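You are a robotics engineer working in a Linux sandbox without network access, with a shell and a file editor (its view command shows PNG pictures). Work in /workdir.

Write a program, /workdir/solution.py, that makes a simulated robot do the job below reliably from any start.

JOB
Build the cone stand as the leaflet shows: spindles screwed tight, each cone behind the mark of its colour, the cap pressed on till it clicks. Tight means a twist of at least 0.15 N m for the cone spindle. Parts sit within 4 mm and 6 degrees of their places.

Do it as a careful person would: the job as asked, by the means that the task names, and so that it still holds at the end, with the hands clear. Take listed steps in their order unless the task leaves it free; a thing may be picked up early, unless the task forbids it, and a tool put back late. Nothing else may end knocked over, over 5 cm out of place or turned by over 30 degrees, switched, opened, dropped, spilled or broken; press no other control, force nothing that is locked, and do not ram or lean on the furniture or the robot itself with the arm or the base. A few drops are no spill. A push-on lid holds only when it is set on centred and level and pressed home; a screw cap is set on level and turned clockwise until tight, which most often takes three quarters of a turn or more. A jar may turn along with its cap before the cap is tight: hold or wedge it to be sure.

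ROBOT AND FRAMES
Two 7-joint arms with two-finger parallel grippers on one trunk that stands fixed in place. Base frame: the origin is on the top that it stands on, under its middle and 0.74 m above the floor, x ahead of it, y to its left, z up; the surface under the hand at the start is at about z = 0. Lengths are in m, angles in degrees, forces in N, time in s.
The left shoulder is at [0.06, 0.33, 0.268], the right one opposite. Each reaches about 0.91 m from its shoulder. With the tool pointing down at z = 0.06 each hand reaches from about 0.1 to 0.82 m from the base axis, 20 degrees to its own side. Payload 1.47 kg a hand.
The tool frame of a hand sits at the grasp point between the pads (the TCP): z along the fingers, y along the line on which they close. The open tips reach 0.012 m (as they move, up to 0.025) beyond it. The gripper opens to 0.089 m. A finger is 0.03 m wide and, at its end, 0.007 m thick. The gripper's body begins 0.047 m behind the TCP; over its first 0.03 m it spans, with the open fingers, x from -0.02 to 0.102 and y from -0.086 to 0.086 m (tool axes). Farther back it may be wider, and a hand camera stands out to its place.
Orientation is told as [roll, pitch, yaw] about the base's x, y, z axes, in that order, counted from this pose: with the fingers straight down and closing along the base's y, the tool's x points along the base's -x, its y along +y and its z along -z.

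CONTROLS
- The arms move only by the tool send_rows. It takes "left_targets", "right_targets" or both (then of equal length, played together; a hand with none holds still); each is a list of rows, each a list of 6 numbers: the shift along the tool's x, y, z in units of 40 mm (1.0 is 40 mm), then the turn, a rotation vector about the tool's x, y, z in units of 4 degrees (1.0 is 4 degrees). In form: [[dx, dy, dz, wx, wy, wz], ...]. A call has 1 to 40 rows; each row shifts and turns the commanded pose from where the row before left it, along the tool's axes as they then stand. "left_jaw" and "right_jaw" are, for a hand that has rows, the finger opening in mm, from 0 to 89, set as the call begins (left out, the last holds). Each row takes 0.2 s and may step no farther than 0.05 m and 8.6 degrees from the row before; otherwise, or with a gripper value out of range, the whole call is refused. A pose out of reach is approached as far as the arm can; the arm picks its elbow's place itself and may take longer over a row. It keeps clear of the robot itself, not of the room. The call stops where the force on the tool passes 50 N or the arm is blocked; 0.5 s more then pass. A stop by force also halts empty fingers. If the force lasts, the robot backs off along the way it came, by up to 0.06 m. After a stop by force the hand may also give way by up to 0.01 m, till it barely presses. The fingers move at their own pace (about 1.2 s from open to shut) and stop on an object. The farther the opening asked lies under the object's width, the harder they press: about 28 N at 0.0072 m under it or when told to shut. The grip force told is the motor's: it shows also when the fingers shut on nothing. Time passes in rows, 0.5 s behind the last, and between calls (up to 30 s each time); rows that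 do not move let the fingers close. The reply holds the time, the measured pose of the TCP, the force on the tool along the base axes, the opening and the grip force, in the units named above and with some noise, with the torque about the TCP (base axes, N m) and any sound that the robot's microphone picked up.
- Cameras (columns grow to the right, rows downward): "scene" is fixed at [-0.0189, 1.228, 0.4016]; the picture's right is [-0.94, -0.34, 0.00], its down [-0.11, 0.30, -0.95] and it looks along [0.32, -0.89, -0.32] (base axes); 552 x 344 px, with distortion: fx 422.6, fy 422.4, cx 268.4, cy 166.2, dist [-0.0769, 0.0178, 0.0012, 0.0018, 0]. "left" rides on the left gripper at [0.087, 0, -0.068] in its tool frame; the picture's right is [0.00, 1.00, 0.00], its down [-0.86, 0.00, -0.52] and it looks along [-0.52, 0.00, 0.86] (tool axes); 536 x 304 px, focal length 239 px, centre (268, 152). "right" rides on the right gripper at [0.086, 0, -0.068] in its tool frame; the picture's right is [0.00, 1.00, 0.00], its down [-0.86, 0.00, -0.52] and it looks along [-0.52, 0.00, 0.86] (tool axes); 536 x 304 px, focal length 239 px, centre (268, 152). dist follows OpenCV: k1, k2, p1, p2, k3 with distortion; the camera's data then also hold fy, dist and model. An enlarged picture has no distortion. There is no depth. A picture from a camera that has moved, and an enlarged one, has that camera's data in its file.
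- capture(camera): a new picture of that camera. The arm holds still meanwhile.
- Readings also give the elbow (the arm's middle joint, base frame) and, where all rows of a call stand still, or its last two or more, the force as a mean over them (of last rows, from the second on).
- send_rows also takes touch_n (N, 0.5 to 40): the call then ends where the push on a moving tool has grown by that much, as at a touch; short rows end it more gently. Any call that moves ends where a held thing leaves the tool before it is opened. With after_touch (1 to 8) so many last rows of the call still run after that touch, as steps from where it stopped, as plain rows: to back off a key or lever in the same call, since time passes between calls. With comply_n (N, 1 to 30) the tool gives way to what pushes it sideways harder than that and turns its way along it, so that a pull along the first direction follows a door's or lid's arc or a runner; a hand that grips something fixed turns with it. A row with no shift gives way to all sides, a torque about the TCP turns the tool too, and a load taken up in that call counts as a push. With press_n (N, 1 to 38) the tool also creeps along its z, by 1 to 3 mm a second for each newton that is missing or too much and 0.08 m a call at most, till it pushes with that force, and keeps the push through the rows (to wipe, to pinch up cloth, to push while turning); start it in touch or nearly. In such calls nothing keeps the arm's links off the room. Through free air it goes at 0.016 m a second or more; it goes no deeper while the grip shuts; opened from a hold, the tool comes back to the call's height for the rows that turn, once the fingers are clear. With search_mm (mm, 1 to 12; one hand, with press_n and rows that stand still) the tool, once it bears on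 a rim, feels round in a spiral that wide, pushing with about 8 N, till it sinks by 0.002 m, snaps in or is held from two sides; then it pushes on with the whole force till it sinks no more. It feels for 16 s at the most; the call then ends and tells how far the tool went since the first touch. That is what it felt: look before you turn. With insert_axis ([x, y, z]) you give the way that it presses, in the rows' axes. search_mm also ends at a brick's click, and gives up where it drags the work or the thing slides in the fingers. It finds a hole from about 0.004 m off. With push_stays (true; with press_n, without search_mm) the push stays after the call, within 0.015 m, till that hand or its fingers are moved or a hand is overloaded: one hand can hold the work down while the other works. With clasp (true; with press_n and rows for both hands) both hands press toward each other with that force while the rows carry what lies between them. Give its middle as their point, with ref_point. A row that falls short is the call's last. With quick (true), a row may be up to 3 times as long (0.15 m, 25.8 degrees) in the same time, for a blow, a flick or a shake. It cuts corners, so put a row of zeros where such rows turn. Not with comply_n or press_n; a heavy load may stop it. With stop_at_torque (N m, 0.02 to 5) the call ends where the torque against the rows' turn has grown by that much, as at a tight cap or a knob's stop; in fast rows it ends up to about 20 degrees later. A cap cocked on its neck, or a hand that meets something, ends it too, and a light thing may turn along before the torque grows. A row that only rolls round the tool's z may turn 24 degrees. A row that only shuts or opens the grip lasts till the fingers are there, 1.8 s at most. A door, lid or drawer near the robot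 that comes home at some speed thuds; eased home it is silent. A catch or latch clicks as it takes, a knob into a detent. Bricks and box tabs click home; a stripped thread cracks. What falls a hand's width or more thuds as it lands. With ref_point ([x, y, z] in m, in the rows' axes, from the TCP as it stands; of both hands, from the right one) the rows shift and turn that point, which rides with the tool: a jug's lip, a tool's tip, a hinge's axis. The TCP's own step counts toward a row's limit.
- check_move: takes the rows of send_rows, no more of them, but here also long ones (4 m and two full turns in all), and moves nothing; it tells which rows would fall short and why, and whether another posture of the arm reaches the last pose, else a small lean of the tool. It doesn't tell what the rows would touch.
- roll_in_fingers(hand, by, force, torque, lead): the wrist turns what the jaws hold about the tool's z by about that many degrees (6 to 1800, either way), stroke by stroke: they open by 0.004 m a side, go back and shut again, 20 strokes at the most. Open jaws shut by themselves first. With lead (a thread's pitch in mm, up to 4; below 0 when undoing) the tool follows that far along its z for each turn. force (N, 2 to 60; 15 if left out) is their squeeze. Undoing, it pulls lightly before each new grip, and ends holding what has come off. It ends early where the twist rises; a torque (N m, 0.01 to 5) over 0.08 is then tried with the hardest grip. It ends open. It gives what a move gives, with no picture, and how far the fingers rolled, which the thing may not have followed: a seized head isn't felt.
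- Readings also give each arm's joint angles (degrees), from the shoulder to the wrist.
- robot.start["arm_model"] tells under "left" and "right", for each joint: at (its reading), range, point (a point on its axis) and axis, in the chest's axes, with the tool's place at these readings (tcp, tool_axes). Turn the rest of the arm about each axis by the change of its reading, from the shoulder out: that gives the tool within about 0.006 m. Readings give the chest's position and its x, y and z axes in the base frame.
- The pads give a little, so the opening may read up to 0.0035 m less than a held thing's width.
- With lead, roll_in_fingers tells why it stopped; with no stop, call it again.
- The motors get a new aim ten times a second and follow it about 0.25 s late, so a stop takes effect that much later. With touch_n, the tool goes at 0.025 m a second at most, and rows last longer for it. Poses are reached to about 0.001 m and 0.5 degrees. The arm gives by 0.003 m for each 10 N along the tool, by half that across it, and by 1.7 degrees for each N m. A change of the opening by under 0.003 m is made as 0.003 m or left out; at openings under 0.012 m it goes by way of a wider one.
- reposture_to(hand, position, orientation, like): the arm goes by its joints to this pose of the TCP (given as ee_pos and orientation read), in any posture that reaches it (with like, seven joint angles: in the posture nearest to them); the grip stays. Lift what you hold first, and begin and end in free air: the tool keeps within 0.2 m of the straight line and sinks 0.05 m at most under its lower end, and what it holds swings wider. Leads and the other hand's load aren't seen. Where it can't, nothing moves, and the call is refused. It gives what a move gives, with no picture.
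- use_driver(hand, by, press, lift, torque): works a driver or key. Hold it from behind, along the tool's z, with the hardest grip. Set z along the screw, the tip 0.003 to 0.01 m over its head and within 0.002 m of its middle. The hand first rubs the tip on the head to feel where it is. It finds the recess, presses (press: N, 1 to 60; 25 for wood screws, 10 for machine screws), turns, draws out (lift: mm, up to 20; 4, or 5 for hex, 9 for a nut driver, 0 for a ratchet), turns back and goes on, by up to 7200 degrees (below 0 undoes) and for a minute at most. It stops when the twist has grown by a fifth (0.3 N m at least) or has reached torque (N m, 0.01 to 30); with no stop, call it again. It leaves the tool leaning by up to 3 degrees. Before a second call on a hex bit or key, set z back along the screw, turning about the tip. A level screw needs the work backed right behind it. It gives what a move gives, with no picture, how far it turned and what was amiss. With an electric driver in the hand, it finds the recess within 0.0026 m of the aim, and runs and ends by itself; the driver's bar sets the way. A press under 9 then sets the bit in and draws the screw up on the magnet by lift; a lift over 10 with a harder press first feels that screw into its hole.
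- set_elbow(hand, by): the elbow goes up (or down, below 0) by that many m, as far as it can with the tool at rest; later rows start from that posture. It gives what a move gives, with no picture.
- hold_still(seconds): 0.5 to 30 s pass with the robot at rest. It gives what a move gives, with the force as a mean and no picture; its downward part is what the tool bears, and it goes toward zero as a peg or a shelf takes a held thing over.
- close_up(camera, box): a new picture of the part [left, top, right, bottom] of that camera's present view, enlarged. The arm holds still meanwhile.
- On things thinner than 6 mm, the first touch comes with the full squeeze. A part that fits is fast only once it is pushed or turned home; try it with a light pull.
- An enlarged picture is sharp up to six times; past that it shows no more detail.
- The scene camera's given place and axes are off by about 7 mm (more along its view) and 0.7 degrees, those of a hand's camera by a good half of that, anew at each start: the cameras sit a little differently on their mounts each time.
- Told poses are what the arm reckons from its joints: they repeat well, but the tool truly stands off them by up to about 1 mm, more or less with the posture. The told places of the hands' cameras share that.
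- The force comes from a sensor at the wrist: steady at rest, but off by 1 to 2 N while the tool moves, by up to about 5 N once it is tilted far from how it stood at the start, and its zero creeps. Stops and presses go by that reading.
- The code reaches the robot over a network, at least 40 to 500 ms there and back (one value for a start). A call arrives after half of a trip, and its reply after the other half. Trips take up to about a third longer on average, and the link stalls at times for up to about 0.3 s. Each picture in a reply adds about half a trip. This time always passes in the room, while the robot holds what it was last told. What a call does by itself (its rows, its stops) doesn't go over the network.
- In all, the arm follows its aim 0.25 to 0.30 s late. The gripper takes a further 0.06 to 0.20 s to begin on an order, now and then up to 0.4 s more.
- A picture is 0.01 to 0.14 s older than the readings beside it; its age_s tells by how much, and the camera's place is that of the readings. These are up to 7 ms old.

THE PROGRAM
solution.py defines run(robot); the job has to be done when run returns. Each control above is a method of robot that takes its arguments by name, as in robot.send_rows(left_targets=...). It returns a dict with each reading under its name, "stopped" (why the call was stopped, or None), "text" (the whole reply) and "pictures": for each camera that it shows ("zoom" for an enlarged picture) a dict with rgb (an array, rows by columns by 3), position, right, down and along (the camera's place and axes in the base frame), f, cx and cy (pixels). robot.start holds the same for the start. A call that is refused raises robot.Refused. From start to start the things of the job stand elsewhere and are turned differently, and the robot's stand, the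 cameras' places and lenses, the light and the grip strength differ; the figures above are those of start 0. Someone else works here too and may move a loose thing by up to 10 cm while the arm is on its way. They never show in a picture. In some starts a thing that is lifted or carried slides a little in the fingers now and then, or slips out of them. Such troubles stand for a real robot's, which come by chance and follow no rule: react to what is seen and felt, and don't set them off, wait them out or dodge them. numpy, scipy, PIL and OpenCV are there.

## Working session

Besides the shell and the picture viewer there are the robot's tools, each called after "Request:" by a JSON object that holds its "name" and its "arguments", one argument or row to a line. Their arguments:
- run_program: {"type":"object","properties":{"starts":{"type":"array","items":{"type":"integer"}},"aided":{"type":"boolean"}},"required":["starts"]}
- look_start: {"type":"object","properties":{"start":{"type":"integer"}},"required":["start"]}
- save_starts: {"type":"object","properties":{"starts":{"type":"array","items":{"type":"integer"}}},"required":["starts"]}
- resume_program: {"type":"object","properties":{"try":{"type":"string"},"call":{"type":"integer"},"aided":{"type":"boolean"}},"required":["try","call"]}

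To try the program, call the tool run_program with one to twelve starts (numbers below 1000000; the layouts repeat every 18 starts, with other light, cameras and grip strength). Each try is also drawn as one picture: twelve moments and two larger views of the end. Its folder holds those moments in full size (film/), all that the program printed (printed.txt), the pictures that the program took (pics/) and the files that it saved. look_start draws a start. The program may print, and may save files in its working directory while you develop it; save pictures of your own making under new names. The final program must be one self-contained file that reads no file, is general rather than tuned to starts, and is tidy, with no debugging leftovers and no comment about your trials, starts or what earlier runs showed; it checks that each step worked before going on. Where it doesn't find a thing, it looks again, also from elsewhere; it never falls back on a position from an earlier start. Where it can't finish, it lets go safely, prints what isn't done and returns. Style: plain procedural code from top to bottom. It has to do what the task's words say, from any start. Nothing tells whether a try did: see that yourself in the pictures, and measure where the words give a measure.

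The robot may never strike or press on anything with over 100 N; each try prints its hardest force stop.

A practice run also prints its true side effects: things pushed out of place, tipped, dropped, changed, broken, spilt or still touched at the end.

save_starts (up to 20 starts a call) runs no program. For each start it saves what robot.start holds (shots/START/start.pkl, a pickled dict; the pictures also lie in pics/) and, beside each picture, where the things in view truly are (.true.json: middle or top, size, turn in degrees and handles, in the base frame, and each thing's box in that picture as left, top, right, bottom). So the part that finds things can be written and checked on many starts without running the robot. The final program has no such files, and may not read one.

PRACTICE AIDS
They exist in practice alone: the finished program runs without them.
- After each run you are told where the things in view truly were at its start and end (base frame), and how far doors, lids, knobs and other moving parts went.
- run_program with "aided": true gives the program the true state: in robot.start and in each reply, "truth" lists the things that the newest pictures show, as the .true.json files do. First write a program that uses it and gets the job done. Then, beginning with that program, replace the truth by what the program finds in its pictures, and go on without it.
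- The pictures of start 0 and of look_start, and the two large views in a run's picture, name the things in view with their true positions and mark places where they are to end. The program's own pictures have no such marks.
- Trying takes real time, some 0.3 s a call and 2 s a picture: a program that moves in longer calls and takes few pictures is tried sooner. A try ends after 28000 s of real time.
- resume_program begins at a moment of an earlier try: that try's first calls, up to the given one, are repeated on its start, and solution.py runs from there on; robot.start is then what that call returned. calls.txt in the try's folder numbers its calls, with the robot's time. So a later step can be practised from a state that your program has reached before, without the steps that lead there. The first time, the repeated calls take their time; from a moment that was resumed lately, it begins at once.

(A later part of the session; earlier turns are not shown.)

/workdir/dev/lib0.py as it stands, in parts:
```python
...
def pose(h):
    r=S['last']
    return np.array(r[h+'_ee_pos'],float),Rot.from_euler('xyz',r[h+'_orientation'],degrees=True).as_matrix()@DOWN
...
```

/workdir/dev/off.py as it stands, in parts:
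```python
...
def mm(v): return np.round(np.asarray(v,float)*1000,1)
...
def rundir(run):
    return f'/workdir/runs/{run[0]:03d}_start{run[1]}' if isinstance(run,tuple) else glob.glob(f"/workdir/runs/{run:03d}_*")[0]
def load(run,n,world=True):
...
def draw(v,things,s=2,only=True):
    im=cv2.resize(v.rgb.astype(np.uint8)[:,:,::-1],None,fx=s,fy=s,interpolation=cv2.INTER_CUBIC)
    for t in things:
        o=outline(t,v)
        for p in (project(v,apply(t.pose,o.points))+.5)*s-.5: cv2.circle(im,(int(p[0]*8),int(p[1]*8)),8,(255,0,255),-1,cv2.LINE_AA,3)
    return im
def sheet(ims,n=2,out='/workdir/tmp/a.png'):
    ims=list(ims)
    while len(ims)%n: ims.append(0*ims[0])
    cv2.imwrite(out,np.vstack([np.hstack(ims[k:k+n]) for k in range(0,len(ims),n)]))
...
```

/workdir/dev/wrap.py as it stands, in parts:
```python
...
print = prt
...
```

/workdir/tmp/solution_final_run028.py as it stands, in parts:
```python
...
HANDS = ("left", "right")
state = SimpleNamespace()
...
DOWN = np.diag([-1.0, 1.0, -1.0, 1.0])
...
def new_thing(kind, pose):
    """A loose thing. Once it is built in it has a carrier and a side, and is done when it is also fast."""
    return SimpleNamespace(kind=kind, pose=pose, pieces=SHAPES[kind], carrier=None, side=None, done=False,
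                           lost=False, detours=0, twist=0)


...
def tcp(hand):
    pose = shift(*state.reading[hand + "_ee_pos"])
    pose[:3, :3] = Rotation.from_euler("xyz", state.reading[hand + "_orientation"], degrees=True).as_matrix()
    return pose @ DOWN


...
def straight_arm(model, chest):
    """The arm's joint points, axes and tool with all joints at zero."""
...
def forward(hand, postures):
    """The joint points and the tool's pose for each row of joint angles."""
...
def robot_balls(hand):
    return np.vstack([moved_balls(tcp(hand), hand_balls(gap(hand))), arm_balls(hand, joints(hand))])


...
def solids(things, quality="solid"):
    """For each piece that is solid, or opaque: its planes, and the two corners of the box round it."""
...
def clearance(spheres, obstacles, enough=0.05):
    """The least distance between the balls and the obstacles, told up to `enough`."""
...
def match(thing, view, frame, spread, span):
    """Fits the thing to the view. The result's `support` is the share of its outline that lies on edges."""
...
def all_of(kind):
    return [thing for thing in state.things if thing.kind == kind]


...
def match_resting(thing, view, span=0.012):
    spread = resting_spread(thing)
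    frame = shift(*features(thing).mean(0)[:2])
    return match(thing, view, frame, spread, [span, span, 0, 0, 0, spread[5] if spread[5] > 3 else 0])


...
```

```bash
cd /workdir && grep "^#[0-9]* t[0-9]* [a-z_]* l " runs/029_start1052/log.txt | tail -4 | sed -e 's/ F\[[^]]*\] M\[[^]]*\]//' | cut -c1-200; cat dev/off.py | head -60; cat tmp/dry.py | head -90; ls runs/029_start1052 | grep "^c[0-9]"
```

```text
#18 t28 repost l {like: [-70, -64, 0, 137, 0, 92, 0]} p[128.4 517.9 399.7] g88.8 q[-70 -64  0 137  0 92  0]  
#19 t28 send_r l {targets: 1} p[128.5 517.9 399.7] g88.8 q[-70 -64  0 137  0 92  0]  
#20 t31 send_r l {targets: 7} p[135.7 536.8 650.9] g88.8 q[-68 -25 -1 64 -1 125  1]  
#21 t33 repost l {like: [-130, -25, -1, 64, -1, 125, 1]} p[-88.1 493.2 650.6] g88.8 q[-125 -25  -3  65  -3 125  3]  
import sys,time,pickle,json,glob,os,numpy as np
exec(''.join(open(f).read() for f in sorted(glob.glob('/workdir/src/*.py'))+['/workdir/dev/truthworld.py']))
np.set_printoptions(precision=3,suppress=True,linewidth=200)
def mm(v): return np.round(np.asarray(v,float)*1000,1)
_st=pickle.load(open('/workdir/shots/0/start.pkl','rb'))
state.reading=_st;state.arms={h:straight_arm(_st['arm_model'][h],_st['chest position']) for h in HANDS};state.loads=dict.fromkeys(HANDS);state.mounts={};state.things=[];state.greys={};state.bulges=[];state.tried=[]
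def rundir(run):
    return f'/workdir/runs/{run[0]:03d}_start{run[1]}' if isinstance(run,tuple) else glob.glob(f"/workdir/runs/{run:03d}_*")[0]
def load(run,n,world=True):
    d=pickle.load(open(f'{rundir(run)}/v{n:03d}.pkl','rb'))
    rgb=d['rgb'].astype(np.float32)
    v=SimpleNamespace(hand=d['hand'],tool=d['tool'],f=d['f'],rgb=rgb,size=np.array(rgb.shape[1::-1]),centre=d['centre'],smooth=cv2.GaussianBlur(rgb,(0,0),.8),robot=d['robot'],d=d,n=n)
    if world:
        state.mounts[v.hand]=d['mount'];state.things=[]
        for k,p,lost,placed in d['things']:
            t=new_thing(k,p);t.lost=lost;state.things.append(t)
    return v
def load7(n):
    c=pickle.load(open('/workdir/runs/007_start1/log.pkl','rb'))[n];h=c['cam'];state.reading=c['reading'];state.things=[]
    m=shift(.0866,0,-.0683)@turn(y=-31.15)@turn(z=90)
    state.mounts[h]=m@shift(-.0022,-.00125,-.0067)@turn(-.18,0,-.1)
    return new_view(h,c)
def draw(v,things,s=2,only=True):
    im=cv2.resize(v.rgb.astype(np.uint8)[:,:,::-1],None,fx=s,fy=s,interpolation=cv2.INTER_CUBIC)
    for t in things:
        o=outline(t,v)
        for p in (project(v,apply(t.pose,o.points))+.5)*s-.5: cv2.circle(im,(int(p[0]*8),int(p[1]*8)),8,(255,0,255),-1,cv2.LINE_AA,3)
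    return im
def sheet(ims,n=2,out='/workdir/tmp/a.png'):
    ims=list(ims)
    while len(ims)%n: ims.append(0*ims[0])
    cv2.imwrite(out,np.vstack([np.hstack(ims[k:k+n]) for k in range(0,len(ims),n)]))
def ovl(v,t,sg,text):
    im=np.ascontiguousarray(v.rgb.astype(np.uint8)[:,:,::-1]);o=outline(t,v)
    for p in project(v,apply(t.pose,o.points)): cv2.circle(im,(int(p[0]*8),int(p[1]*8)),8,(255,0,255),-1,cv2.LINE_AA,3)
    for p in project(v,apply(t.pose,sg.points[np.abs(sg.misses)<max(1,.0007/sg.pixel)])): cv2.circle(im,(int(p[0]*8),int(p[1]*8)),8,(0,255,0),-1,cv2.LINE_AA,3)
    cv2.putText(im,text,(3,14),0,.45,(0,0,0),3);cv2.putText(im,text,(3,14),0,.45,(255,255,255),1);return im
def logged(run,kinds):
    import re
    for l in open(rundir(run)+'/log.txt'):
        m=re.match(r'\s+match o(\d+) v(\d+) (.*) sup (\S+) .* at \[(.*)\]',l)
        if m and m[3] in kinds: yield int(m[2]),m[3],float(m[4]),np.array(m[5].split(),float)/1000
# kinematic dry run without vision:  dry.py "[layouts]" [seed]
__name__='x'
exec(open('/workdir/tmp/t3.py').read().split('def pick(t,p)')[0])
class Fake:
    class Refused(Exception): pass
    def put(s,h,pose,q):
        r=dict(state.reading);r[h+'_ee_pos']=pose[:3,3].tolist();r[h+'_orientation']=Rotation.from_matrix((pose@DOWN)[:3,:3]).as_euler('xyz',degrees=True).tolist();r[h+'_joint angles']=list(q);r['stopped']=None;r['text']='heard: snap';return r
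    def send_rows(s,**k):
        h='left' if 'left_targets' in k else 'right';pose=state.aims[h];q=joints(h)
        for row in k[h+'_targets']:
            pose=pose@shift(*np.array(row[:3])*.04)@turn(*np.array(row[3:])*4)
        q2=posture(h,pose,q)
        if q2 is None: print('      unreachable',mm(pose[:3,3]));pose=tcp(h);q2=q
        r=s.put(h,pose,q2)
        if h+'_jaw' in k: r[h+'_finger_gap']=k[h+'_jaw']/1000 or getattr(s,'width',0)
        return r
    def reposture_to(s,hand,position,orientation,like):
        pose=shift(*position);pose[:3,:3]=Rotation.from_euler('xyz',orientation,degrees=True).as_matrix()
        way=np.linspace(joints(hand),like,40);c=path_clearance(hand,way,forward(hand,way)[1])
        if c<.028: print('      narrow',mm(c),mm(position))
        return s.put(hand,pose@DOWN,like)
    def check_move(s,**k): return dict(text='every row is in reach')
    def hold_still(s,**k): return state.reading
take=lambda *a,**k:None
notice_changes=lambda v:False
look_at=lambda *a:None
measure_load=lambda h:True
measure_carrier=lambda *a:None
def settle_in(thing,side):
    thing.pose,thing.carrier,thing.side,thing.lost=place_of(thing.kind,side),carrier_of(thing.kind),side,False;return True
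def pull_tight(h,s): s.twist=.25 if s.twist>.1 and lean(tcp(h)@DOWN)>5 else .18
_reach_for=reach_for
def reach_for(t,p):
    if p.tilt: print('   knurl tilt',p.tilt,'cost',round(p.cost,1),mm(p.grasp[:3,3]),p.angles.round())
    _reach_for(t,p)
_roll=roll
def roll(*a,**k): _roll(*a,**k);return True
_sweep=sweep
def sweep(*a):
    r=_sweep(*a)
    if abs(r)<80: print('      sweep',r)
    return r
def inspect():
    for pose in itertools.islice(overlooks(state.main, middle(state.base)), 3): travel(state.main,pose)
_pick=pick
def pick(t,p):
    state.robot.width=p.width
    if p.cost>3.5 or lean(t.pose)>30: print('   pick',t.kind,'tilt',p.tilt,'cost',round(p.cost,1),p.angles.round())
    _pick(t,p)
_set_down=set_down
def set_down(h,p): print('   detour',state.loads[h].thing.kind,round(lean(p.goal)),mm(p.goal[:2,3]),round(p.cost,1));_set_down(h,p)
def find_again(t): t.lost=False
_shove=shove
def shove(t,p): print('   shove',t.kind,'cost',round(p.cost,1),mm(p.start[:3,3]),mm(p.end[:3,3]),'lean',round(lean(p.start@DOWN)),p.angles.round());_shove(t,p)
_print=print
def print(*a,**k):
    if 'tight at' not in str(a[0]): _print(*a,**k)
def setup(s):
    st=pickle.load(open(f'/workdir/shots/{s}/start.pkl','rb'));f=Fake();f.start=st;begin(f);world(s)
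    for h in HANDS: rise(h)
    idle=other(state.main);travel(idle, home(idle, bearing(idle, tcp(idle)[:3, 3]), 0.2));park(idle)
    if norm(middle(state.base) - state.arms[idle].shoulder) < 0.65: turn_further(idle)
    state.bulges = [SimpleNamespace(pose=shift(*arm_balls(idle, joints(idle))[0, :2]), pieces=BULGE)]
def shuffle(rng):
    for t in state.things:
        if t.kind in GRIPS and not t.kind.endswith('pole') and rng.random()<.3:
            for _ in range(50):
                a=rng.uniform(0,6.3);old=t.pose;t.pose=shift(*rng.uniform(.04,.1)*np.array([np.cos(a),np.sin(a)]))@old
                pts=apply(t.pose,corners(t))
                if clearance(np.c_[pts,np.zeros(len(pts))],surroundings(t)[1])>.02: break
                t.pose=old
for s in eval(sys.argv[1]):
    t0=time.time();setup(s);print('layout',s,'idle at',mm(tcp(other(state.main))[:3,3]))
    if len(sys.argv)>2: shuffle(np.random.default_rng(int(sys.argv[2])+s*100))
    survey=lambda:None
    begin0,begin=begin,lambda r:None
    run(None);begin=begin0
    print('   end',mm(tcp(state.main)[:3,3]),'time',round(time.time()-t0),flush=True)
c049.pkl
c080.pkl
c149.pkl
c180.pkl
c257.pkl
c312.pkl
c393.pkl
c421.pkl
c446.pkl
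c579.pkl
c607.pkl
c638.pkl
c696.pkl
```

```bash
cd /workdir && cat > tmp/g1.py <<'E'
exec(open('/workdir/dev/off.py').read())
import re
def setq(h,q,g):
    r=dict(state.reading);pose=forward(h,np.array(q,float))[1][0]
    r[h+'_ee_pos']=pose[:3,3].tolist();r[h+'_orientation']=Rotation.from_matrix((pose@DOWN)[:3,:3]).as_euler('xyz',degrees=True).tolist();r[h+'_joint angles']=list(q);r[h+'_finger_gap']=g;state.reading=r
st=pickle.load(open('/workdir/shots/8/start.pkl','rb'));state.reading=st;state.arms={h:straight_arm(st['arm_model'][h],st['chest position']) for h in HANDS}
for idle in ([-125,-25,-3,65,-3,125,3],[-125,-10,-3,65,-3,125,3],[-125,0,-3,65,-3,125,3]):
  setq('left',idle,.089);print('idle',idle,mm(tcp('left')[:3,3]))
  B=robot_balls('left')
  for name,q in [('stop',[73,15,4,102,0,65,22]),('stop',[77,19,2,103,0,59,52]),('stop',[78,19,0,103,1,58,63]),('stop',[76,18,3,104,-1,58,47]),('ok',[75,12,6,120,-3,38,6]),('ok',[77,27,3,120,-5,23,7]),('ok',[76,15,4,121,-3,34,5]),('ok',[77,19,1,104,0,58,52]),('plan',[82,23,-2,106,1,51,22])]:
    setq('right',q,.04);A=robot_balls('right');d=norm(A[:,None,:3]-B[:,:3],axis=2)-A[:,None,3]-B[:,3];i,j=np.unravel_index(d.argmin(),d.shape)
    print('  ',name,q,mm(tcp('right')[:3,3]),'clear',mm(d.min()),'mine',i-len(A),mm(A[i]),'other',j-len(B),mm(B[j]), 'column',mm(clearance(A,solids([state.arms['left'].column]),.2)))
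E
python tmp/g1.py
```

```text
idle [-125, -25, -3, 65, -3, 125, 3] [-92.3 492.4 648.9]
   stop [73, 15, 4, 102, 0, 65, 22] [180.5 190.7 202. ] clear 37.5 mine -27 [186.4 197.5 431.9  48. ] other -13 [ 85.1 291.5 440.7  53. ] column 46.5
   stop [77, 19, 2, 103, 0, 59, 52] [164.8 208.3 164.2] clear 23.2 mine -27 [168.1 211.7 394.2  48. ] other -13 [ 85.1 291.5 440.7  53. ] column 25.9
   stop [78, 19, 0, 103, 1, 58, 63] [172.3 211.2 165.4] clear 28.7 mine -27 [175.6 210.5 395.4  48. ] other -13 [ 85.1 291.5 440.7  53. ] column 34.7
   stop [76, 18, 3, 104, -1, 58, 47] [167.5 207.6 168.1] clear 24.4 mine -27 [167.8 207.4 398.1  48. ] other -13 [ 85.1 291.5 440.7  53. ] column 26.3
   ok [75, 12, 6, 120, -3, 38, 6] [147.4 199.6 142.9] clear 39.8 mine -22 [164.3 271.9 239.4  20. ] other -18 [119.2 371.3 268.   53. ] column 31.2
   ok [77, 27, 3, 120, -5, 23, 7] [155.4 211.1  30.8] clear 77.2 mine -27 [145.8 171.9 257.2  48. ] other -15 [ 68.5 317.2 325.6  53. ] column 50.9
   ok [76, 15, 4, 121, -3, 34, 5] [156.1 199.7 115.4] clear 52.8 mine -22 [172.4 272.1 211.9  20. ] other -18 [119.2 371.3 268.   53. ] column 41.1
   ok [77, 19, 1, 104, 0, 58, 52] [173.7 204.4 158.4] clear 33.0 mine -27 [175.9 208.  388.3  48. ] other -13 [ 85.1 291.5 440.7  53. ] column 36.4
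   plan [82, 23, -2, 106, 1, 51, 22] [154.5 215.9 115.2] clear 22.7 mine -27 [154.5 215.8 345.2  48. ] other -14 [ 76.8 304.4 383.1  53. ] column 25.3
idle [-125, -10, -3, 65, -3, 125, 3] [-144.5  567.   578.9]
   stop [73, 15, 4, 102, 0, 65, 22] [180.5 190.7 202. ] clear 75.4 mine -36 [164.7 212.6 326.9  29. ] other -15 [ 59.7 329.8 327.5  53. ] column 46.5
   stop [77, 19, 2, 103, 0, 59, 52] [164.8 208.3 164.2] clear 57.6 mine -39 [144.7 263.3 215.8  12. ] other -18 [119.2 371.3 268.   53. ] column 25.9
   stop [78, 19, 0, 103, 1, 58, 63] [172.3 211.2 165.4] clear 56.8 mine -40 [152.8 265.5 217.9  12. ] other -18 [119.2 371.3 268.   53. ] column 34.7
   stop [76, 18, 3, 104, -1, 58, 47] [167.5 207.6 168.1] clear 58.6 mine -39 [141.7 259.6 220.2  12. ] other -18 [119.2 371.3 268.   53. ] column 26.3
   ok [75, 12, 6, 120, -3, 38, 6] [147.4 199.6 142.9] clear 39.8 mine -22 [164.3 271.9 239.4  20. ] other -18 [119.2 371.3 268.   53. ] column 31.2
   ok [77, 27, 3, 120, -5, 23, 7] [155.4 211.1  30.8] clear 92.1 mine -27 [145.8 171.9 257.2  48. ] other -15 [ 59.7 329.8 327.5  53. ] column 50.9
   ok [76, 15, 4, 121, -3, 34, 5] [156.1 199.7 115.4] clear 52.8 mine -22 [172.4 272.1 211.9  20. ] other -18 [119.2 371.3 268.   53. ] column 41.1
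   ok [77, 19, 1, 104, 0, 58, 52] [173.7 204.4 158.4] clear 65.6 mine -39 [154.3 259.8 209.7  12. ] other -18 [119.2 371.3 268.   53. ] column 36.4
   plan [82, 23, -2, 106, 1, 51, 22] [154.5 215.9 115.2] clear 48.3 mine -27 [154.5 215.8 345.2  48. ] other -15 [ 59.7 329.8 327.5  53. ] column 25.3
idle [-125, 0, -3, 65, -3, 125, 3] [-172.8  607.4  520.1]
   stop [73, 15, 4, 102, 0, 65, 22] [180.5 190.7 202. ] clear 77.8 mine -39 [138.  230.4 254.1  12. ] other -18 [119.2 371.3 268.   53. ] column 46.5
   stop [77, 19, 2, 103, 0, 59, 52] [164.8 208.3 164.2] clear 57.6 mine -39 [144.7 263.3 215.8  12. ] other -18 [119.2 371.3 268.   53. ] column 25.9
   stop [78, 19, 0, 103, 1, 58, 63] [172.3 211.2 165.4] clear 56.8 mine -40 [152.8 265.5 217.9  12. ] other -18 [119.2 371.3 268.   53. ] column 34.7
   stop [76, 18, 3, 104, -1, 58, 47] [167.5 207.6 168.1] clear 58.6 mine -39 [141.7 259.6 220.2  12. ] other -18 [119.2 371.3 268.   53. ] column 26.3
   ok [75, 12, 6, 120, -3, 38, 6] [147.4 199.6 142.9] clear 39.8 mine -22 [164.3 271.9 239.4  20. ] other -18 [119.2 371.3 268.   53. ] column 31.2
   ok [77, 27, 3, 120, -5, 23, 7] [155.4 211.1  30.8] clear 100.0 mine -28 [147.4 178.7 217.8  48. ] other -18 [119.2 371.3 268.   53. ] column 50.9
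   ok [76, 15, 4, 121, -3, 34, 5] [156.1 199.7 115.4] clear 52.8 mine -22 [172.4 272.1 211.9  20. ] other -18 [119.2 371.3 268.   53. ] column 41.1
   ok [77, 19, 1, 104, 0, 58, 52] [173.7 204.4 158.4] clear 65.6 mine -39 [154.3 259.8 209.7  12. ] other -18 [119.2 371.3 268.   53. ] column 36.4
   plan [82, 23, -2, 106, 1, 51, 22] [154.5 215.9 115.2] clear 58.4 mine -29 [154.5 215.8 265.2  48. ] other -18 [119.2 371.3 268.   53. ] column 25.3
```

```bash
cd /workdir && cat > tmp/g2.py <<'E'
import re,glob,numpy as np
rows=[]
for f in sorted(glob.glob('/workdir/runs/02[3-9]_start*/log.txt')):
    prev={}
    for l in open(f):
        m=re.match(r'#(\d+) t\d+ (\w+) ([lr]) .* p\[(.*?)\].* q\[(.*?)\]',l)
        if not m: continue
        q=np.array(re.findall(r'-?\d+',m[5]),float);h=m[3]
        if m[2]=='send_r' and h in prev and len(q)==7:
            p=prev[h]
            if abs(q[2]-p[2])>22 or abs(q[1])>80 and abs(q[1]-p[1])>12: rows.append((f.split('/')[3],m[1],h,m[4],p.astype(int).tolist(),q.astype(int).tolist()))
        prev[h]=q
print(len(rows))
for r in rows[:70]: print(*r)
E
python tmp/g2.py | cut -c1-150; echo; grep -h "^PLAN" runs/02[4-9]_start*/log.txt | grep -v shove | python -c "
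import sys,re,numpy as np
R=[]
for l in sys.stdin:
    q=np.array(re.findall(r'-?\d+\.',l[l.rindex('['):]),float);R.append((float(re.search(r'cost (\S+)',l)[1]),q,l.strip()))
print(len(R))
for c,q,l in R:
    if abs(q[4])>75 or abs(q[2])>75 or q[5]<0: print(l[:150])
"
```

```text
1502
023_start100 126 r  422.5 -281.8  195.5 [-101, 32, 90, 155, -9, 25, -81] [-124, 41, 120, 148, -9, 48, -71]
023_start103 425 l 163.7 482.2 132.6 [-134, -60, 27, 131, 29, 124, 111] [-128, -69, 50, 165, 50, 98, 105]
023_start103 865 l 389.6 550.5 330.2 [-111, 52, 64, 117, -4, 71, -121] [-124, 36, 88, 101, 12, 98, -110]
023_start103 871 l 416.5 395.   90.9 [108, 52, -117, 125, 2, 77, 80] [96, 53, -83, 143, 16, 47, 96]
023_start104 238 l 311.2 668.5 268.  [-146, 32, 78, 150, -13, 15, -62] [-174, 44, 120, 137, -19, 52, -44]
023_start104 402 l 338.9 652.  244.6 [27, 28, -65, 134, -4, 41, 106] [66, 18, -107, 122, -12, 68, 102]
023_start106 463 l 379.9 554.9 187.7 [-121, 24, 75, 140, 0, 40, -107] [-152, 24, 109, 134, 2, 59, -101]
023_start107 169 l 304.4 172.8 195.6 [-13, -27, 68, 162, -6, 35, 108] [5, -43, 45, 154, 0, 60, 91]
023_start107 307 l  46.9 158.4  29.4 [47, -44, 28, 177, 42, 63, 32] [121, -62, -85, 179, -62, 57, 100]
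023_start107 312 l  46.1 158.7 294.1 [117, -73, -72, 178, -50, 69, 99] [133, -78, -33, 150, -14, 97, 111]
023_start90 457 l 423.  419.5 304.9 [75, 32, -75, 136, 2, 52, 115] [103, 30, -113, 118, -5, 84, 104]
023_start98 152 r  281.2 -120.2   96.4 [20, -52, 51, 168, 0, 40, 51] [36, -22, 28, 168, -54, 36, 97]
023_start98 306 r  320.4 -479.9  243.8 [-148, 39, 88, 155, -6, 42, -108] [-165, 53, 121, 144, -5, 71, -89]
024_start108 203 l 225.2 485.2 119.1 [-41, -44, -2, 172, -2, 52, 8] [-62, -47, 23, 172, 20, 55, 102]
024_start108 206 l 225.  485.3 118.2 [-62, -47, 23, 172, 20, 55, 101] [-20, -48, -27, 171, -24, 56, -86]
024_start108 208 l 226.1 485.1 120.5 [-20, -48, -27, 171, -24, 56, -86] [-62, -47, 23, 171, 20, 55, 102]
024_start108 211 l 225.  485.5 119.4 [-62, -47, 23, 171, 20, 55, 102] [-20, -48, -27, 171, -24, 56, -85]
024_start108 213 l 225.3 485.4 121.2 [-20, -48, -26, 171, -24, 56, -85] [-62, -47, 22, 171, 20, 55, 102]
024_start108 216 l 225.3 485.2 120.3 [-62, -47, 22, 171, 19, 55, 102] [-20, -48, -27, 171, -24, 57, -84]
024_start108 218 l 224.3 484.7 119.  [-20, -49, -27, 171, -24, 56, -85] [-62, -47, 22, 172, 19, 55, 102]
024_start108 221 l 225.2 484.8 118.  [-62, -46, 22, 172, 19, 55, 102] [-20, -48, -27, 171, -24, 56, -86]
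024_start108 223 l 224.5 485.  119.6 [-20, -48, -27, 171, -24, 56, -86] [-62, -47, 22, 172, 20, 55, 102]
024_start108 226 l 225.  484.8 118.5 [-62, -47, 22, 171, 20, 55, 102] [-20, -48, -27, 171, -24, 56, -85]
024_start108 228 l 224.7 484.8 120.1 [-20, -49, -27, 171, -24, 56, -85] [-62, -47, 22, 172, 20, 55, 102]
024_start108 231 l 225.2 484.9 119.3 [-62, -47, 22, 172, 19, 55, 102] [-20, -48, -28, 171, -25, 56, -85]
024_start108 233 l 224.4 484.7 121.  [-20, -48, -28, 171, -25, 56, -85] [-62, -47, 22, 171, 19, 56, 102]
024_start108 236 l 224.7 484.9 120.5 [-62, -47, 22, 171, 19, 55, 102] [-20, -49, -28, 171, -24, 57, -85]
024_start108 238 l 225.  485.  121.6 [-20, -49, -28, 171, -24, 57, -85] [-62, -47, 22, 171, 19, 56, 102]
024_start108 241 l 225.1 484.8 120.8 [-62, -47, 22, 171, 19, 56, 102] [-19, -49, -28, 171, -24, 57, -85]
024_start108 243 l 224.3 484.6 122.3 [-19, -49, -28, 171, -24, 57, -85] [-62, -47, 22, 171, 19, 56, 102]
024_start108 269 l 224.9 485.1 118.1 [-61, -46, 21, 172, 19, 54, 102] [-19, -48, -28, 171, -25, 56, -84]
024_start108 271 l 225.3 484.9 119.8 [-19, -48, -28, 171, -25, 56, -84] [-61, -47, 21, 172, 19, 55, 103]
024_start108 274 l 224.7 484.9 119.2 [-61, -47, 21, 172, 19, 55, 103] [-34, -45, -10, 172, -9, 53, -16]
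024_start108 276 l 224.9 485.7 119.  [-35, -45, -10, 172, -9, 53, -16] [-61, -46, 21, 172, 18, 54, 104]
024_start108 374 l 224.9 315.3 118.6 [26, -74, -27, 180, -27, 74, 86] [57, -100, -54, 176, -55, 103, -96]
024_start108 376 l 224.9 314.8 120.  [58, -100, -54, 176, -55, 103, -96] [20, -72, -19, 180, -19, 72, 81]
024_start108 379 l 225.1 315.3 119.4 [20, -72, -19, 180, -19, 72, 80] [58, -100, -54, 176, -55, 103, -96]
024_start108 381 l 224.9 315.1 120.5 [58, -100, -54, 175, -54, 103, -96] [20, -72, -19, 180, -20, 72, 80]
024_start108 384 l 224.9 315.3 119.9 [20, -72, -20, 180, -20, 72, 80] [58, -101, -54, 176, -55, 103, -96]
024_start108 386 l 225.1 314.7 121.6 [58, -101, -54, 175, -54, 103, -96] [20, -72, -19, 180, -19, 72, 80]
024_start108 389 l 224.7 315.  120.6 [20, -72, -20, 180, -20, 72, 80] [58, -101, -54, 175, -54, 103, -96]
024_start108 391 l 224.8 314.3 122.4 [58, -100, -54, 175, -54, 103, -96] [20, -72, -19, 180, -19, 72, 80]
024_start108 417 l 225.5 315.3 118.5 [20, -72, -19, 180, -19, 72, 80] [57, -100, -54, 176, -55, 102, -97]
024_start108 419 l 225.1 314.8 119.4 [57, -100, -54, 176, -55, 102, -97] [20, -72, -19, 180, -19, 72, 80]
024_start108 422 l 225.2 315.2 118.8 [20, -72, -19, 181, -19, 72, 80] [57, -100, -54, 176, -55, 102, -97]
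024_start108 424 l 225.  314.4 120.  [57, -100, -53, 176, -54, 102, -96] [20, -72, -19, 180, -19, 72, 80]
024_start108 427 l 225.5 315.3 119.8 [20, -72, -19, 180, -19, 72, 80] [58, -100, -54, 175, -54, 103, -96]
024_start108 429 l 225.2 314.6 121.  [58, -100, -54, 175, -54, 103, -96] [20, -72, -18, 180, -19, 72, 80]
024_start108 432 l 225.4 315.3 120.5 [20, -72, -19, 180, -19, 72, 80] [58, -100, -54, 175, -54, 103, -96]
024_start108 434 l 224.5 314.4 119.1 [58, -100, -53, 175, -54, 103, -96] [20, -72, -20, 181, -20, 72, 80]
024_start108 437 l 225.9 315.7 118.1 [20, -73, -20, 181, -20, 72, 80] [57, -100, -54, 176, -55, 103, -97]
024_start108 439 l 224.  314.1 119.3 [57, -100, -54, 176, -55, 103, -97] [20, -72, -19, 181, -19, 72, 80]
024_start108 442 l 226.  315.7 119.  [20, -72, -19, 181, -19, 72, 80] [58, -100, -54, 176, -55, 103, -96]
024_start108 444 l 224.7 314.5 120.3 [58, -100, -54, 176, -55, 103, -97] [20, -72, -19, 180, -19, 72, 80]
024_start109 249 l 224.5 533.3 119.2 [-51, -33, 0, 166, 0, 48, -1] [-72, -36, 23, 166, 18, 50, 96]
024_start109 252 l 224.1 535.2 119.9 [-72, -36, 22, 165, 17, 50, 96] [-30, -36, -24, 165, -18, 49, -98]
024_start109 254 l 224.7 533.8 120.8 [-30, -36, -24, 165, -18, 49, -98] [-71, -36, 22, 166, 17, 50, 96]
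024_start109 257 l 224.4 535.4 120.2 [-71, -36, 22, 166, 16, 49, 96] [-29, -36, -24, 165, -19, 50, -97]
024_start109 259 l 224.4 533.4 120.8 [-29, -36, -24, 165, -19, 50, -97] [-70, -36, 21, 166, 16, 50, 97]
024_start109 262 l 224.3 535.2 120.9 [-70, -35, 21, 165, 16, 50, 97] [-29, -36, -24, 165, -19, 50, -97]
024_start109 264 l 224.8 533.9 122.3 [-29, -36, -24, 165, -19, 50, -97] [-70, -36, 21, 165, 16, 50, 97]
024_start109 290 l 224.6 535.5 118.1 [-70, -35, 21, 166, 16, 49, 97] [-28, -36, -26, 165, -20, 50, -96]
024_start109 292 l 225.  535.4 119.4 [-28, -36, -26, 166, -20, 49, -96] [-70, -35, 21, 166, 16, 49, 97]
024_start109 295 l 224.5 535.  118.6 [-70, -35, 21, 166, 16, 49, 97] [-28, -36, -26, 165, -20, 50, -96]
024_start109 297 l 224.3 535.5 120.3 [-28, -36, -26, 165, -20, 50, -96] [-70, -35, 20, 166, 16, 49, 97]
024_start109 300 l 224.5 534.7 119.5 [-70, -35, 20, 166, 16, 49, 97] [-29, -36, -25, 166, -19, 49, -96]
024_start109 302 l 224.3 535.1 120.7 [-29, -36, -25, 166, -19, 49, -96] [-70, -36, 20, 166, 16, 49, 97]
024_start109 305 l 224.6 534.7 120.  [-70, -35, 20, 166, 16, 49, 97] [-28, -36, -25, 166, -20, 50, -96]
024_start109 307 l 224.  535.3 121.4 [-28, -37, -25, 166, -20, 50, -96] [-70, -36, 21, 166, 16, 49, 97]
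024_start109 310 l 224.9 534.3 120.8 [-70, -36, 21, 166, 16, 50, 97] [-28, -37, -26, 165, -20, 50, -96]

710
PLAN pick spindle left tilt -65 cost 5.8 at [339.5 305.5  13.3] lean 94 [ 153.   36. -107.  152.   10.   54.  110.]
PLAN pick spindle right tilt -55 cost 3.0 at [ 432.6 -227.1   13.3] lean 94 [-118.   38.   93.  153.   -0.   37.  -99.]
PLAN pick spindle left tilt -120 cost 6.9 at [338.9 194.2  13.3] lean 94 [131.  15. -91. 138.  -3.  62. -42.]
PLAN pick spindle left tilt -65 cost 2.7 at [273.7 761.1  13.3] lean 94 [-47. -13. -20. 168.   0.  -4.  -9.]
PLAN pick spindle left tilt 90 cost 8.5 at [343.2 295.1  13.3] lean 94 [ -47.  -38.   46.  160. -135.  -34.   53.]
PLAN pick spindle left tilt -65 cost 5.8 at [339.5 305.3  13.3] lean 94 [ 153.   36. -106.  152.   11.   54.  110.]
PLAN reach tilt 30 cost 10.2 [ 52.  50. -96. 134.  28.  81. 122.]
PLAN pick spindle left tilt -55 cost 3.4 at [317.2 269.3  13.3] lean 94 [137.  41. -85. 140.  12.  65. 120.]
PLAN pick spindle left tilt -55 cost 3.8 at [244.1 290.4  13.3] lean 94 [149.  49. -92. 146.  23.  73. 120.]
PLAN reach tilt 30 cost 3.7 [ -56.   31.   96.  137.   -7.   65. -120.]
PLAN pick spindle right tilt -55 cost 3.0 at [ 432.2 -227.4   13.3] lean 94 [-118.   39.   92.  153.   -1.   37.  -99.]
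PLAN pick spindle left tilt -65 cost 5.8 at [339.  305.6  13.3] lean 94 [ 153.   36. -106.  152.   11.   54.  110.]
PLAN pick spindle left tilt -65 cost 2.6 at [312.6 734.7  13.3] lean 94 [-66. -13.  10. 169.   0.  -5.   4.]
PLAN pick spindle left tilt -55 cost 3.7 at [318.6 268.5  13.3] lean 94 [137.  41. -85. 140.  12.  65. 120.]
PLAN pick spindle right tilt -55 cost 3.1 at [ 357.4 -434.6   13.3] lean 94 [-154.   34.   92.  148.    0.   52. -115.]
PLAN pick yellow cone right tilt 65 cost 3.2 at [ 365.8 -551.4   46.3] lean 99 [ -72.  -54.   54.  165. -133.  -30.    0.]
PLAN pick yellow cone right tilt -65 cost 5.0 at [ 353.5 -520.2   42.1] lean 96 [ -78.  -61.   54.  166. -125.  -39.  168.]
PLAN pick spindle right tilt -55 cost 3.0 at [ 431.5 -232.4   13.3] lean 94 [-118.   39.   92.  152.   -1.   38.  -99.]
PLAN pick spindle right tilt -55 cost 3.0 at [ 432.9 -226.5   13.3] lean 94 [-118.   38.   93.  153.   -0.   37.  -99.]
PLAN pick red cone right tilt -65 cost 3.2 at [ 395.9 -448.7   46.3] lean 99 [102.  29. -81. 135.  -1.  57. 119.]
PLAN pick spindle left tilt 90 cost 8.7 at [341.6 296.6  13.3] lean 94 [ -48.  -39.   47.  160. -135.  -35.   54.]
PLAN pick cap left tilt 75 cost 5.0 at [218.8  97.4  13. ] lean 99 [  37.  -33.   14.  166. -161.  -23.  -15.]
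PLAN pick bar left tilt 10 cost 6.0 at [ 41.5 158.8  -0.8] lean 1 [  66.  -14.    5.  155. -165.  -44.   51.]
PLAN pick bar left tilt 10 cost 8.0 at [ 41.7 158.3  -0.8] lean 1 [120. -15.   0. 156. 166. -43. -58.]
PLAN pick bar left tilt -20 cost 9.4 at [ 40.9 158.9  -0.8] lean 1 [  7.  81. 125. 170. -59. 106. -10.]
PLAN pick spindle right tilt -55 cost 4.9 at [ 320.  -470.1   13.3] lean 94 [102.   2. -52. 166. 127. -44. -18.]
PLAN pick spindle right tilt -55 cost 3.0 at [ 433.4 -227.1   13.3] lean 94 [-117.   38.   93.  153.   -0.   37.  -99.]
```

```bash
cd /workdir && python - <<'E'
import re,glob,numpy as np
for f in sorted(glob.glob('runs/02[4-9]_start*/log.txt')):
    L=open(f).read().split('\n')
    for i,l in enumerate(L):
        if l.startswith(('PLAN','DETOUR')):
            q=np.array(re.findall(r'-?\d+\.',l[l.rindex('['):]),float)
            if len(q)==7 and (abs(q[4])>100 or q[5]<-10) and '1025' not in f:
                print(f.split('/')[1],l[:140])
                n=0
                for m in L[i+1:i+30]:
                    if m.startswith('PRINT'): print('      ',m[:100]);break
                    if m.startswith(('PLAN','DETOUR','CHECK')): break
                    if 'jaw: 0.0' in m or (l.startswith('DETOUR') and 'jaw' in m): print('      ',re.search(r'q\[.*?\]',m)[0]);break
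E
python - <<'E'
import pickle
st=pickle.load(open('/workdir/shots/8/start.pkl','rb'));print(st['arm_model']['left']['range'])
E
cat > tmp/v1.py <<'E'
exec(open('/workdir/dev/off.py').read())
ims=[]
for run,n in (((29,1022),106),((29,1023),93),((29,1024),None),((29,1020),None)):
    if n is None:
        n=int([l for l in open(rundir(run)+'/log.txt') if l.startswith('NOTE inspect') and ' cap ' in l][-3].split()[2])
    v=load(run,n);ims.append(draw(v,[t for t in state.things if t.kind=='cap'],s=1.5))
sheet(ims,2)
E
python tmp/v1.py
```

```text
024_start121 PLAN pick spindle left tilt 90 cost 8.5 at [343.2 295.1  13.3] lean 94 [ -47.  -38.   46.  160. -135.  -34.   53.]
       q[ -63 -12  66 160 -132  -8  46]
027_start152 PLAN pick yellow cone right tilt 65 cost 3.2 at [ 365.8 -551.4   46.3] lean 99 [ -72.  -54.   54.  165. -133.  -30.    0.]
       q[ -90 -25  71 163 -135  -1  -1]
027_start152 PLAN pick yellow cone right tilt -65 cost 5.0 at [ 353.5 -520.2   42.1] lean 96 [ -78.  -61.   54.  166. -125.  -39.  168.]
       q[ -74 -20  49 168 -113  2 147]
027_start157 PLAN pick spindle left tilt 90 cost 8.7 at [341.6 296.6  13.3] lean 94 [ -48.  -39.   47.  160. -135.  -35.   54.]
       q[ -66 -13  68 160 -132  -8  48]
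027_start160 PLAN pick cap left tilt 75 cost 5.0 at [218.8  97.4  13. ] lean 99 [  37.  -33.   14.  166. -161.  -23.  -15.]
       q[ 48  -8  3 164 -160  0 -19]
029_start1034 PLAN pick spindle right tilt -55 cost 4.9 at [ 320.  -470.1   13.3] lean 94 [102.   2. -52. 166. 127. -44. -18.]
       q[ 98 37 -54 166 126 -9 -15]
[[-175.0, 175.0], [-116.0, 118.0], [-175.0, 175.0], [-3.0, 181.0], [-175.0, 175.0], [-95.0, 178.0], [-175.0, 175.0]]
```

View /workdir/tmp/a.png

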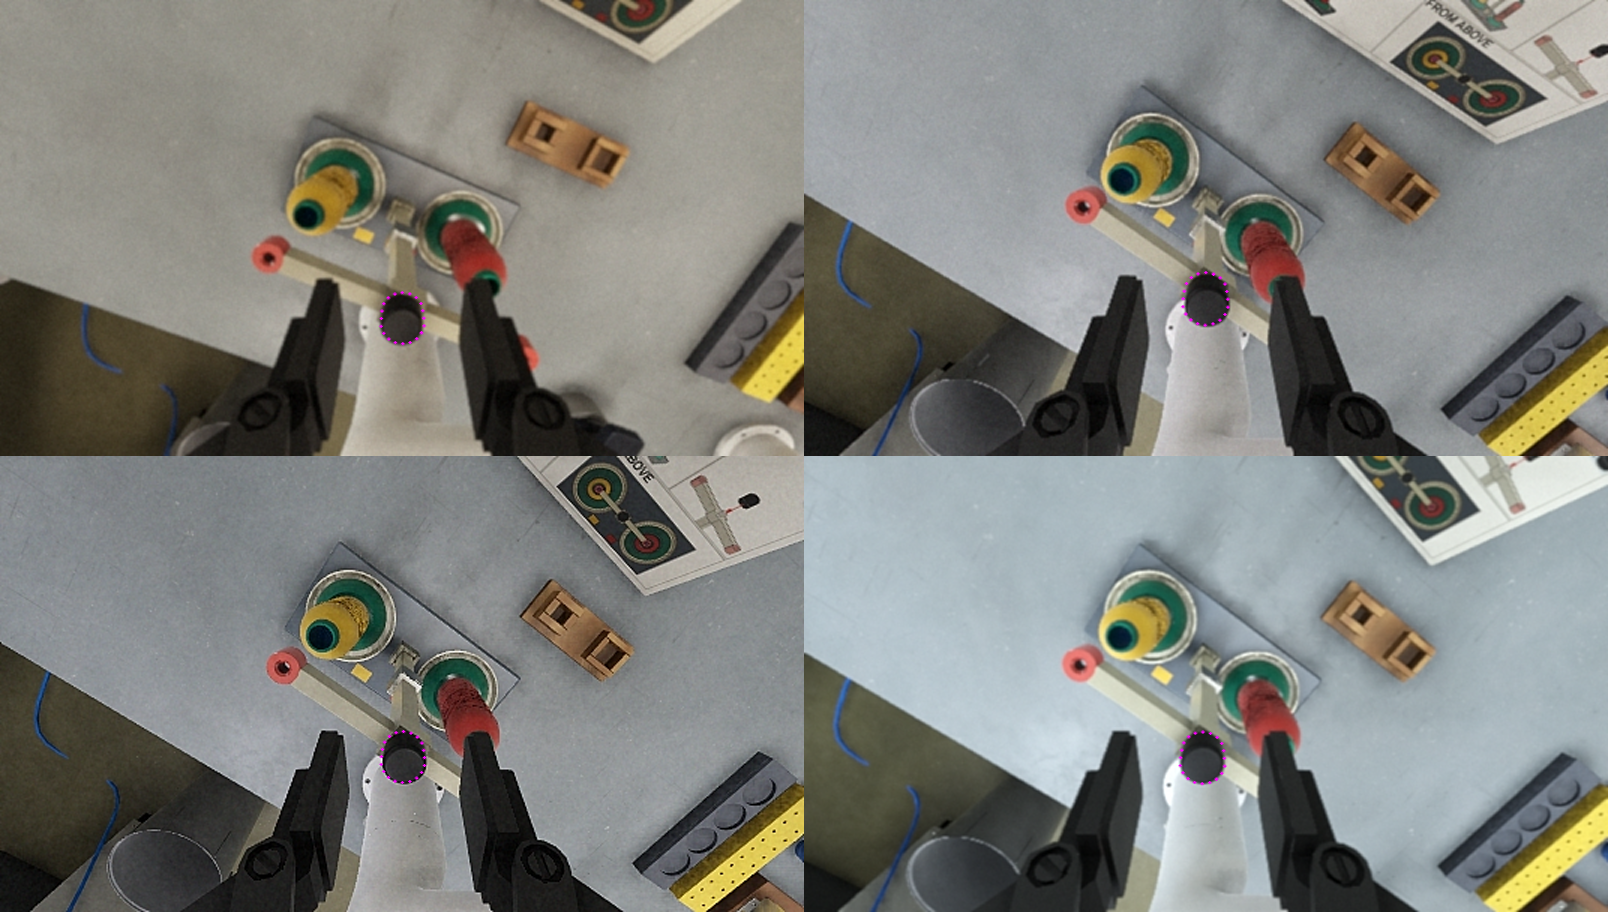

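```bash
cd /workdir && grep -n "^def match(" -B2 -A52 src/40_vision.py | cut -d- -f2- | cut -c1-125; grep -n "\.share\b" src/*.py | cut -c1-160; cat dev/ed.py
```

```text
204:def match(thing, view, frame, spread, span):
    """Fits the thing to the view. The result's `support` is the share of its outline that lies on edges."""
    prior, best = thing.pose, None
    slide(thing, view, frame, np.array(span, float))
    for start in (thing.pose, prior):
        thing.pose = start
        for reach in (0.003, 0.0015, 0.0008):
            solve(thing, prior, [edges(thing, view, reach)], frame, spread, reach / 4)
        sighting = edges(thing, view, 0.002)
        close = np.abs(sighting.misses) < max(1, 0.0007 / sighting.pixel)
        sighting.support, sighting.pose = close.sum() / max(sighting.shown, 20), thing.pose
        if not best or sighting.support > best.support:
            best = sighting
        if best.support > 0.85:
            break
    thing.pose = best.pose
    return best


src/40_vision.py:149:                             misses=np.zeros(0), shown=len(seen.points), share=seen.share)
src/50_find.py:124:    shares = np.array([sighting.share for sighting in sightings]) ** 2
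src/55_look.py:72:            if sighting.share > 0.5 and sighting.support < 0.35:
src/55_look.py:197:            match_resting(thing, max(views, key=lambda view: outline(thing, view).share))
src/80_job.py:110:            options.append((min(outline(thing, blank_view(hand, pose)).share, 0.45), -abs(side), side))
src/80_job.py:467:            supports = [sighting.support for sighting in sightings if sighting.share > 0.3]
def sub(path, old, new):
    s=open(path).read()
    assert s.count(old)==1, (path, old, s.count(old))
    open(path,'w').write(s.replace(old,new))
def cut(path, start, end, new):
    s=open(path).read()
    i=s.index(start); j=s.index(end,i) if end else len(s)
    open(path,'w').write(s[:i]+new+s[j:])
```

```bash
cd /workdir && sed -n 85,203p src/40_vision.py; cat > tmp/v2.py <<'E'
exec(open('/workdir/dev/off.py').read())
for run,n in (((29,1022),106),((29,1023),93)):
    v=load(run,n);c=all_of('cap')[0]
    s=match_resting(new_thing('cap',c.pose),v,.004);print(s.shown,s.share,s.support,len(s.misses),s.misses.round(1),s.pixel)
E
python tmp/v2.py
```

```text
        pixels = project(view, world)
        ring = cv2.convexHull(pixels.astype(np.float32), returnPoints=False)[:, 0]
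        rings.append((part.tone, pixels[ring].astype(np.float32)))
        ring = np.r_[ring, ring[0]]
        sides = np.diff(pixels[ring], axis=0)
        walked = np.r_[0, np.cumsum(norm(sides, axis=1) + 1e-6)]
        count = int(np.clip(walked[-1] / 5, 20, 90))
        at = (np.arange(count) + 0.5) * walked[-1] / count
        side = np.searchsorted(walked, at) - 1
        part_way = ((at - walked[side]) / np.diff(walked)[side])[:, None]
        points = (1 - part_way) * part.points[ring[side]] + part_way * part.points[ring[side + 1]]
        normals = sides[side, ::-1] * [1, -1] / np.diff(walked)[side, None]
        found.append(np.c_[points, normals, np.tile(part.tone, (count, 1))])
    found = np.vstack(found)
    world = apply(thing.pose, found[:, :3])
    pixels, outer = project(view, world), np.ones(len(world), bool)
    for tone, ring in rings:
        if not tone[3]:
            same = np.flatnonzero((found[:, 5:] == tone).all(1))
            outer[same] &= np.array([cv2.pointPolygonTest(ring, pixel, True) < 0.3 for pixel in pixels[same].tolist()])
    shown = outer & inside(view, pixels)
    shown[shown] = ~hidden(view, world[shown], thing)
    return SimpleNamespace(points=found[shown, :3], normals=found[shown, 3:5], tones=found[shown, 5:],
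                           share=shown.sum() / max(outer.sum(), 1))


def nudge(frame, amounts):
    """A small motion (shifts in m, turns in degrees) about the frame's origin and axes."""
    return frame @ shift(*amounts[:3]) @ turn(*amounts[3:]) @ inv(frame)


def slide(thing, view, frame, span):
    """Moves the thing, within the span, to where its outlines best lie on the picture's edges."""
    seen = outline(thing, view)
    if len(seen.points) < 8:
        return
    some = slice(None, None, len(seen.points) // 130 + 1)
    local = apply(inv(frame) @ thing.pose, seen.points[some])
    free = np.flatnonzero(span)
    steps = 33 if len(free) < 3 else 15
    units = np.zeros((steps ** len(free), 6))
    units[:, free] = list(itertools.product(np.linspace(-1, 1, steps), repeat=len(free)))
    trials = units * span
    pixels = project(view, apply(frame, local + trials[:, None, :3] + np.cross(np.radians(trials[:, None, 3:]), local)))
    x, y = np.moveaxis(np.clip(pixels.round().astype(int), 0, view.size - 1), -1, 0)
    blur = max(0.8, max(span[:3]) / steps * view.f / norm(middle(thing) - camera(view)[:3, 3]))
    dy, dx = np.gradient(cv2.GaussianBlur(view.rgb, (0, 0), blur), axis=(0, 1))
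    score = -0.03 * (units ** 2).sum(1) * len(local)
    for tone in np.unique(seen.tones[some], axis=0):
        own = (seen.tones[some] == tone).all(1)
        drops = []
        for mix in (tone[:3], np.full(3, tone[3] / 2)):
            slope = np.stack([dx @ mix, dy @ mix], -1)
            slope /= norm(slope, axis=2, keepdims=True) + 5 / blur
            drops.append(-(slope[y[:, own], x[:, own]] * seen.normals[some][own]).sum(2))
        score += (np.maximum(drops[0], np.abs(drops[1])) ** 2 * inside(view, pixels[:, own], 0)).sum(1)
    thing.pose = nudge(frame, trials[score.argmax()]) @ thing.pose


def edges(thing, view, reach):
    """For each outline point, the plane through the camera that holds the nearest fitting edge."""
    seen = outline(thing, view)
    pixel = norm(middle(thing) - camera(view)[:3, 3]) / view.f
    result = SimpleNamespace(view=view, points=seen.points[:0], planes=seen.points[:0], pixel=pixel,
                             misses=np.zeros(0), shown=len(seen.points), share=seen.share)
    if len(seen.points) < 8:
        return result
    radius = int(np.clip(reach / pixel, 3, 30))
    offsets = np.arange(-radius - 1, radius + 2)
    pixels = project(view, apply(thing.pose, seen.points))
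    grid = (pixels[:, None] + offsets[:, None] * seen.normals[:, None]).astype(np.float32)
    values = cv2.remap(view.smooth, grid[..., 0], grid[..., 1], cv2.INTER_LINEAR, borderMode=cv2.BORDER_REPLICATE)
    change = (values[:, :-2] - values[:, 2:]) / 2
    drop = np.maximum((change * seen.tones[:, None, :3]).sum(2), norm(change, axis=2) * seen.tones[:, 3:])
    peaks = drop[:, 1:-1] * (drop[:, 1:-1] >= drop[:, :-2]) * (drop[:, 1:-1] >= drop[:, 2:])
    best = (np.sqrt(np.maximum(peaks, 0)) * np.exp(-0.5 * (offsets[2:-2] / radius) ** 2)).argmax(1)
    before, peak, after = (drop[np.arange(len(best)), best + k] for k in range(3))
    misses = offsets[2:-2][best] + np.clip((before - after) / np.minimum(2 * (before + after) - 4 * peak, -1e-6), -1, 1)
    good = (peak > 2) & (peak >= before) & (peak >= after)
    spots = (pixels + misses[:, None] * seen.normals - view.centre) / view.f
    planes = np.c_[seen.normals, -(spots * seen.normals).sum(1)]
    result.points, result.misses = seen.points[good], misses[good]
    result.planes = (planes / norm(planes, axis=1, keepdims=True))[good]
    return result


def solve(thing, prior, sightings, frame, spread, tolerance, mount_spread=(0,) * 6, play=0):
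    """Sets the thing's pose, and if asked the camera's mount, so that outlines lie on their edges.

    The spreads say how far each may differ from what was known; `play` is the error of each told tool pose.
    Blur may make all outlines of a picture a little too wide or too narrow; that is allowed for too.
    """
    hand = sightings[0].view.hand
    mount = state.mounts[hand]
    units = np.tile([1, 1, 1, np.pi / 180, np.pi / 180, np.pi / 180], 2)
    spread = np.r_[spread, mount_spread]
    offset = inv(frame) @ thing.pose @ inv(prior) @ frame
    amounts = np.r_[offset[:3, 3], rotation_vector(offset), np.zeros(6)]
    for _ in range(6):
        normal, wanted = np.eye(12), -np.divide(amounts, spread, out=np.zeros(12), where=spread > 0)
        for sighting in sightings:
            to_camera = inv(camera(sighting.view)) @ frame
            local = apply(inv(frame) @ thing.pose, sighting.points)
            seen, planes = apply(to_camera, local), sighting.planes
            turned = planes @ to_camera[:3, :3]
            misses = (planes * seen).sum(1)
            slopes = np.c_[turned, np.cross(local, turned), -planes, -np.cross(seen, planes)] * units * spread
            noise = max(0.00015, sighting.pixel / 3)
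            weights = 10 / (len(misses) + 10) / noise ** 2 / (1 + (misses / max(tolerance, noise)) ** 2)
            shared = np.c_[planes * play, np.full(len(planes), noise)]
            loose = shared.T * weights
            weighted = slopes.T * weights - (loose @ slopes).T @ np.linalg.solve(loose @ shared + np.eye(4), loose)
            normal += weighted @ slopes
            wanted -= weighted @ misses
        amounts += np.linalg.solve(normal, wanted) * spread
        thing.pose = nudge(frame, amounts[:6]) @ prior
        state.mounts[hand] = mount @ shift(*amounts[6:9]) @ turn(*amounts[9:])


7 0.35 0.0 0 [] 0.0008982217295611112
7 0.35 0.0 0 [] 0.0008487029164872111
```

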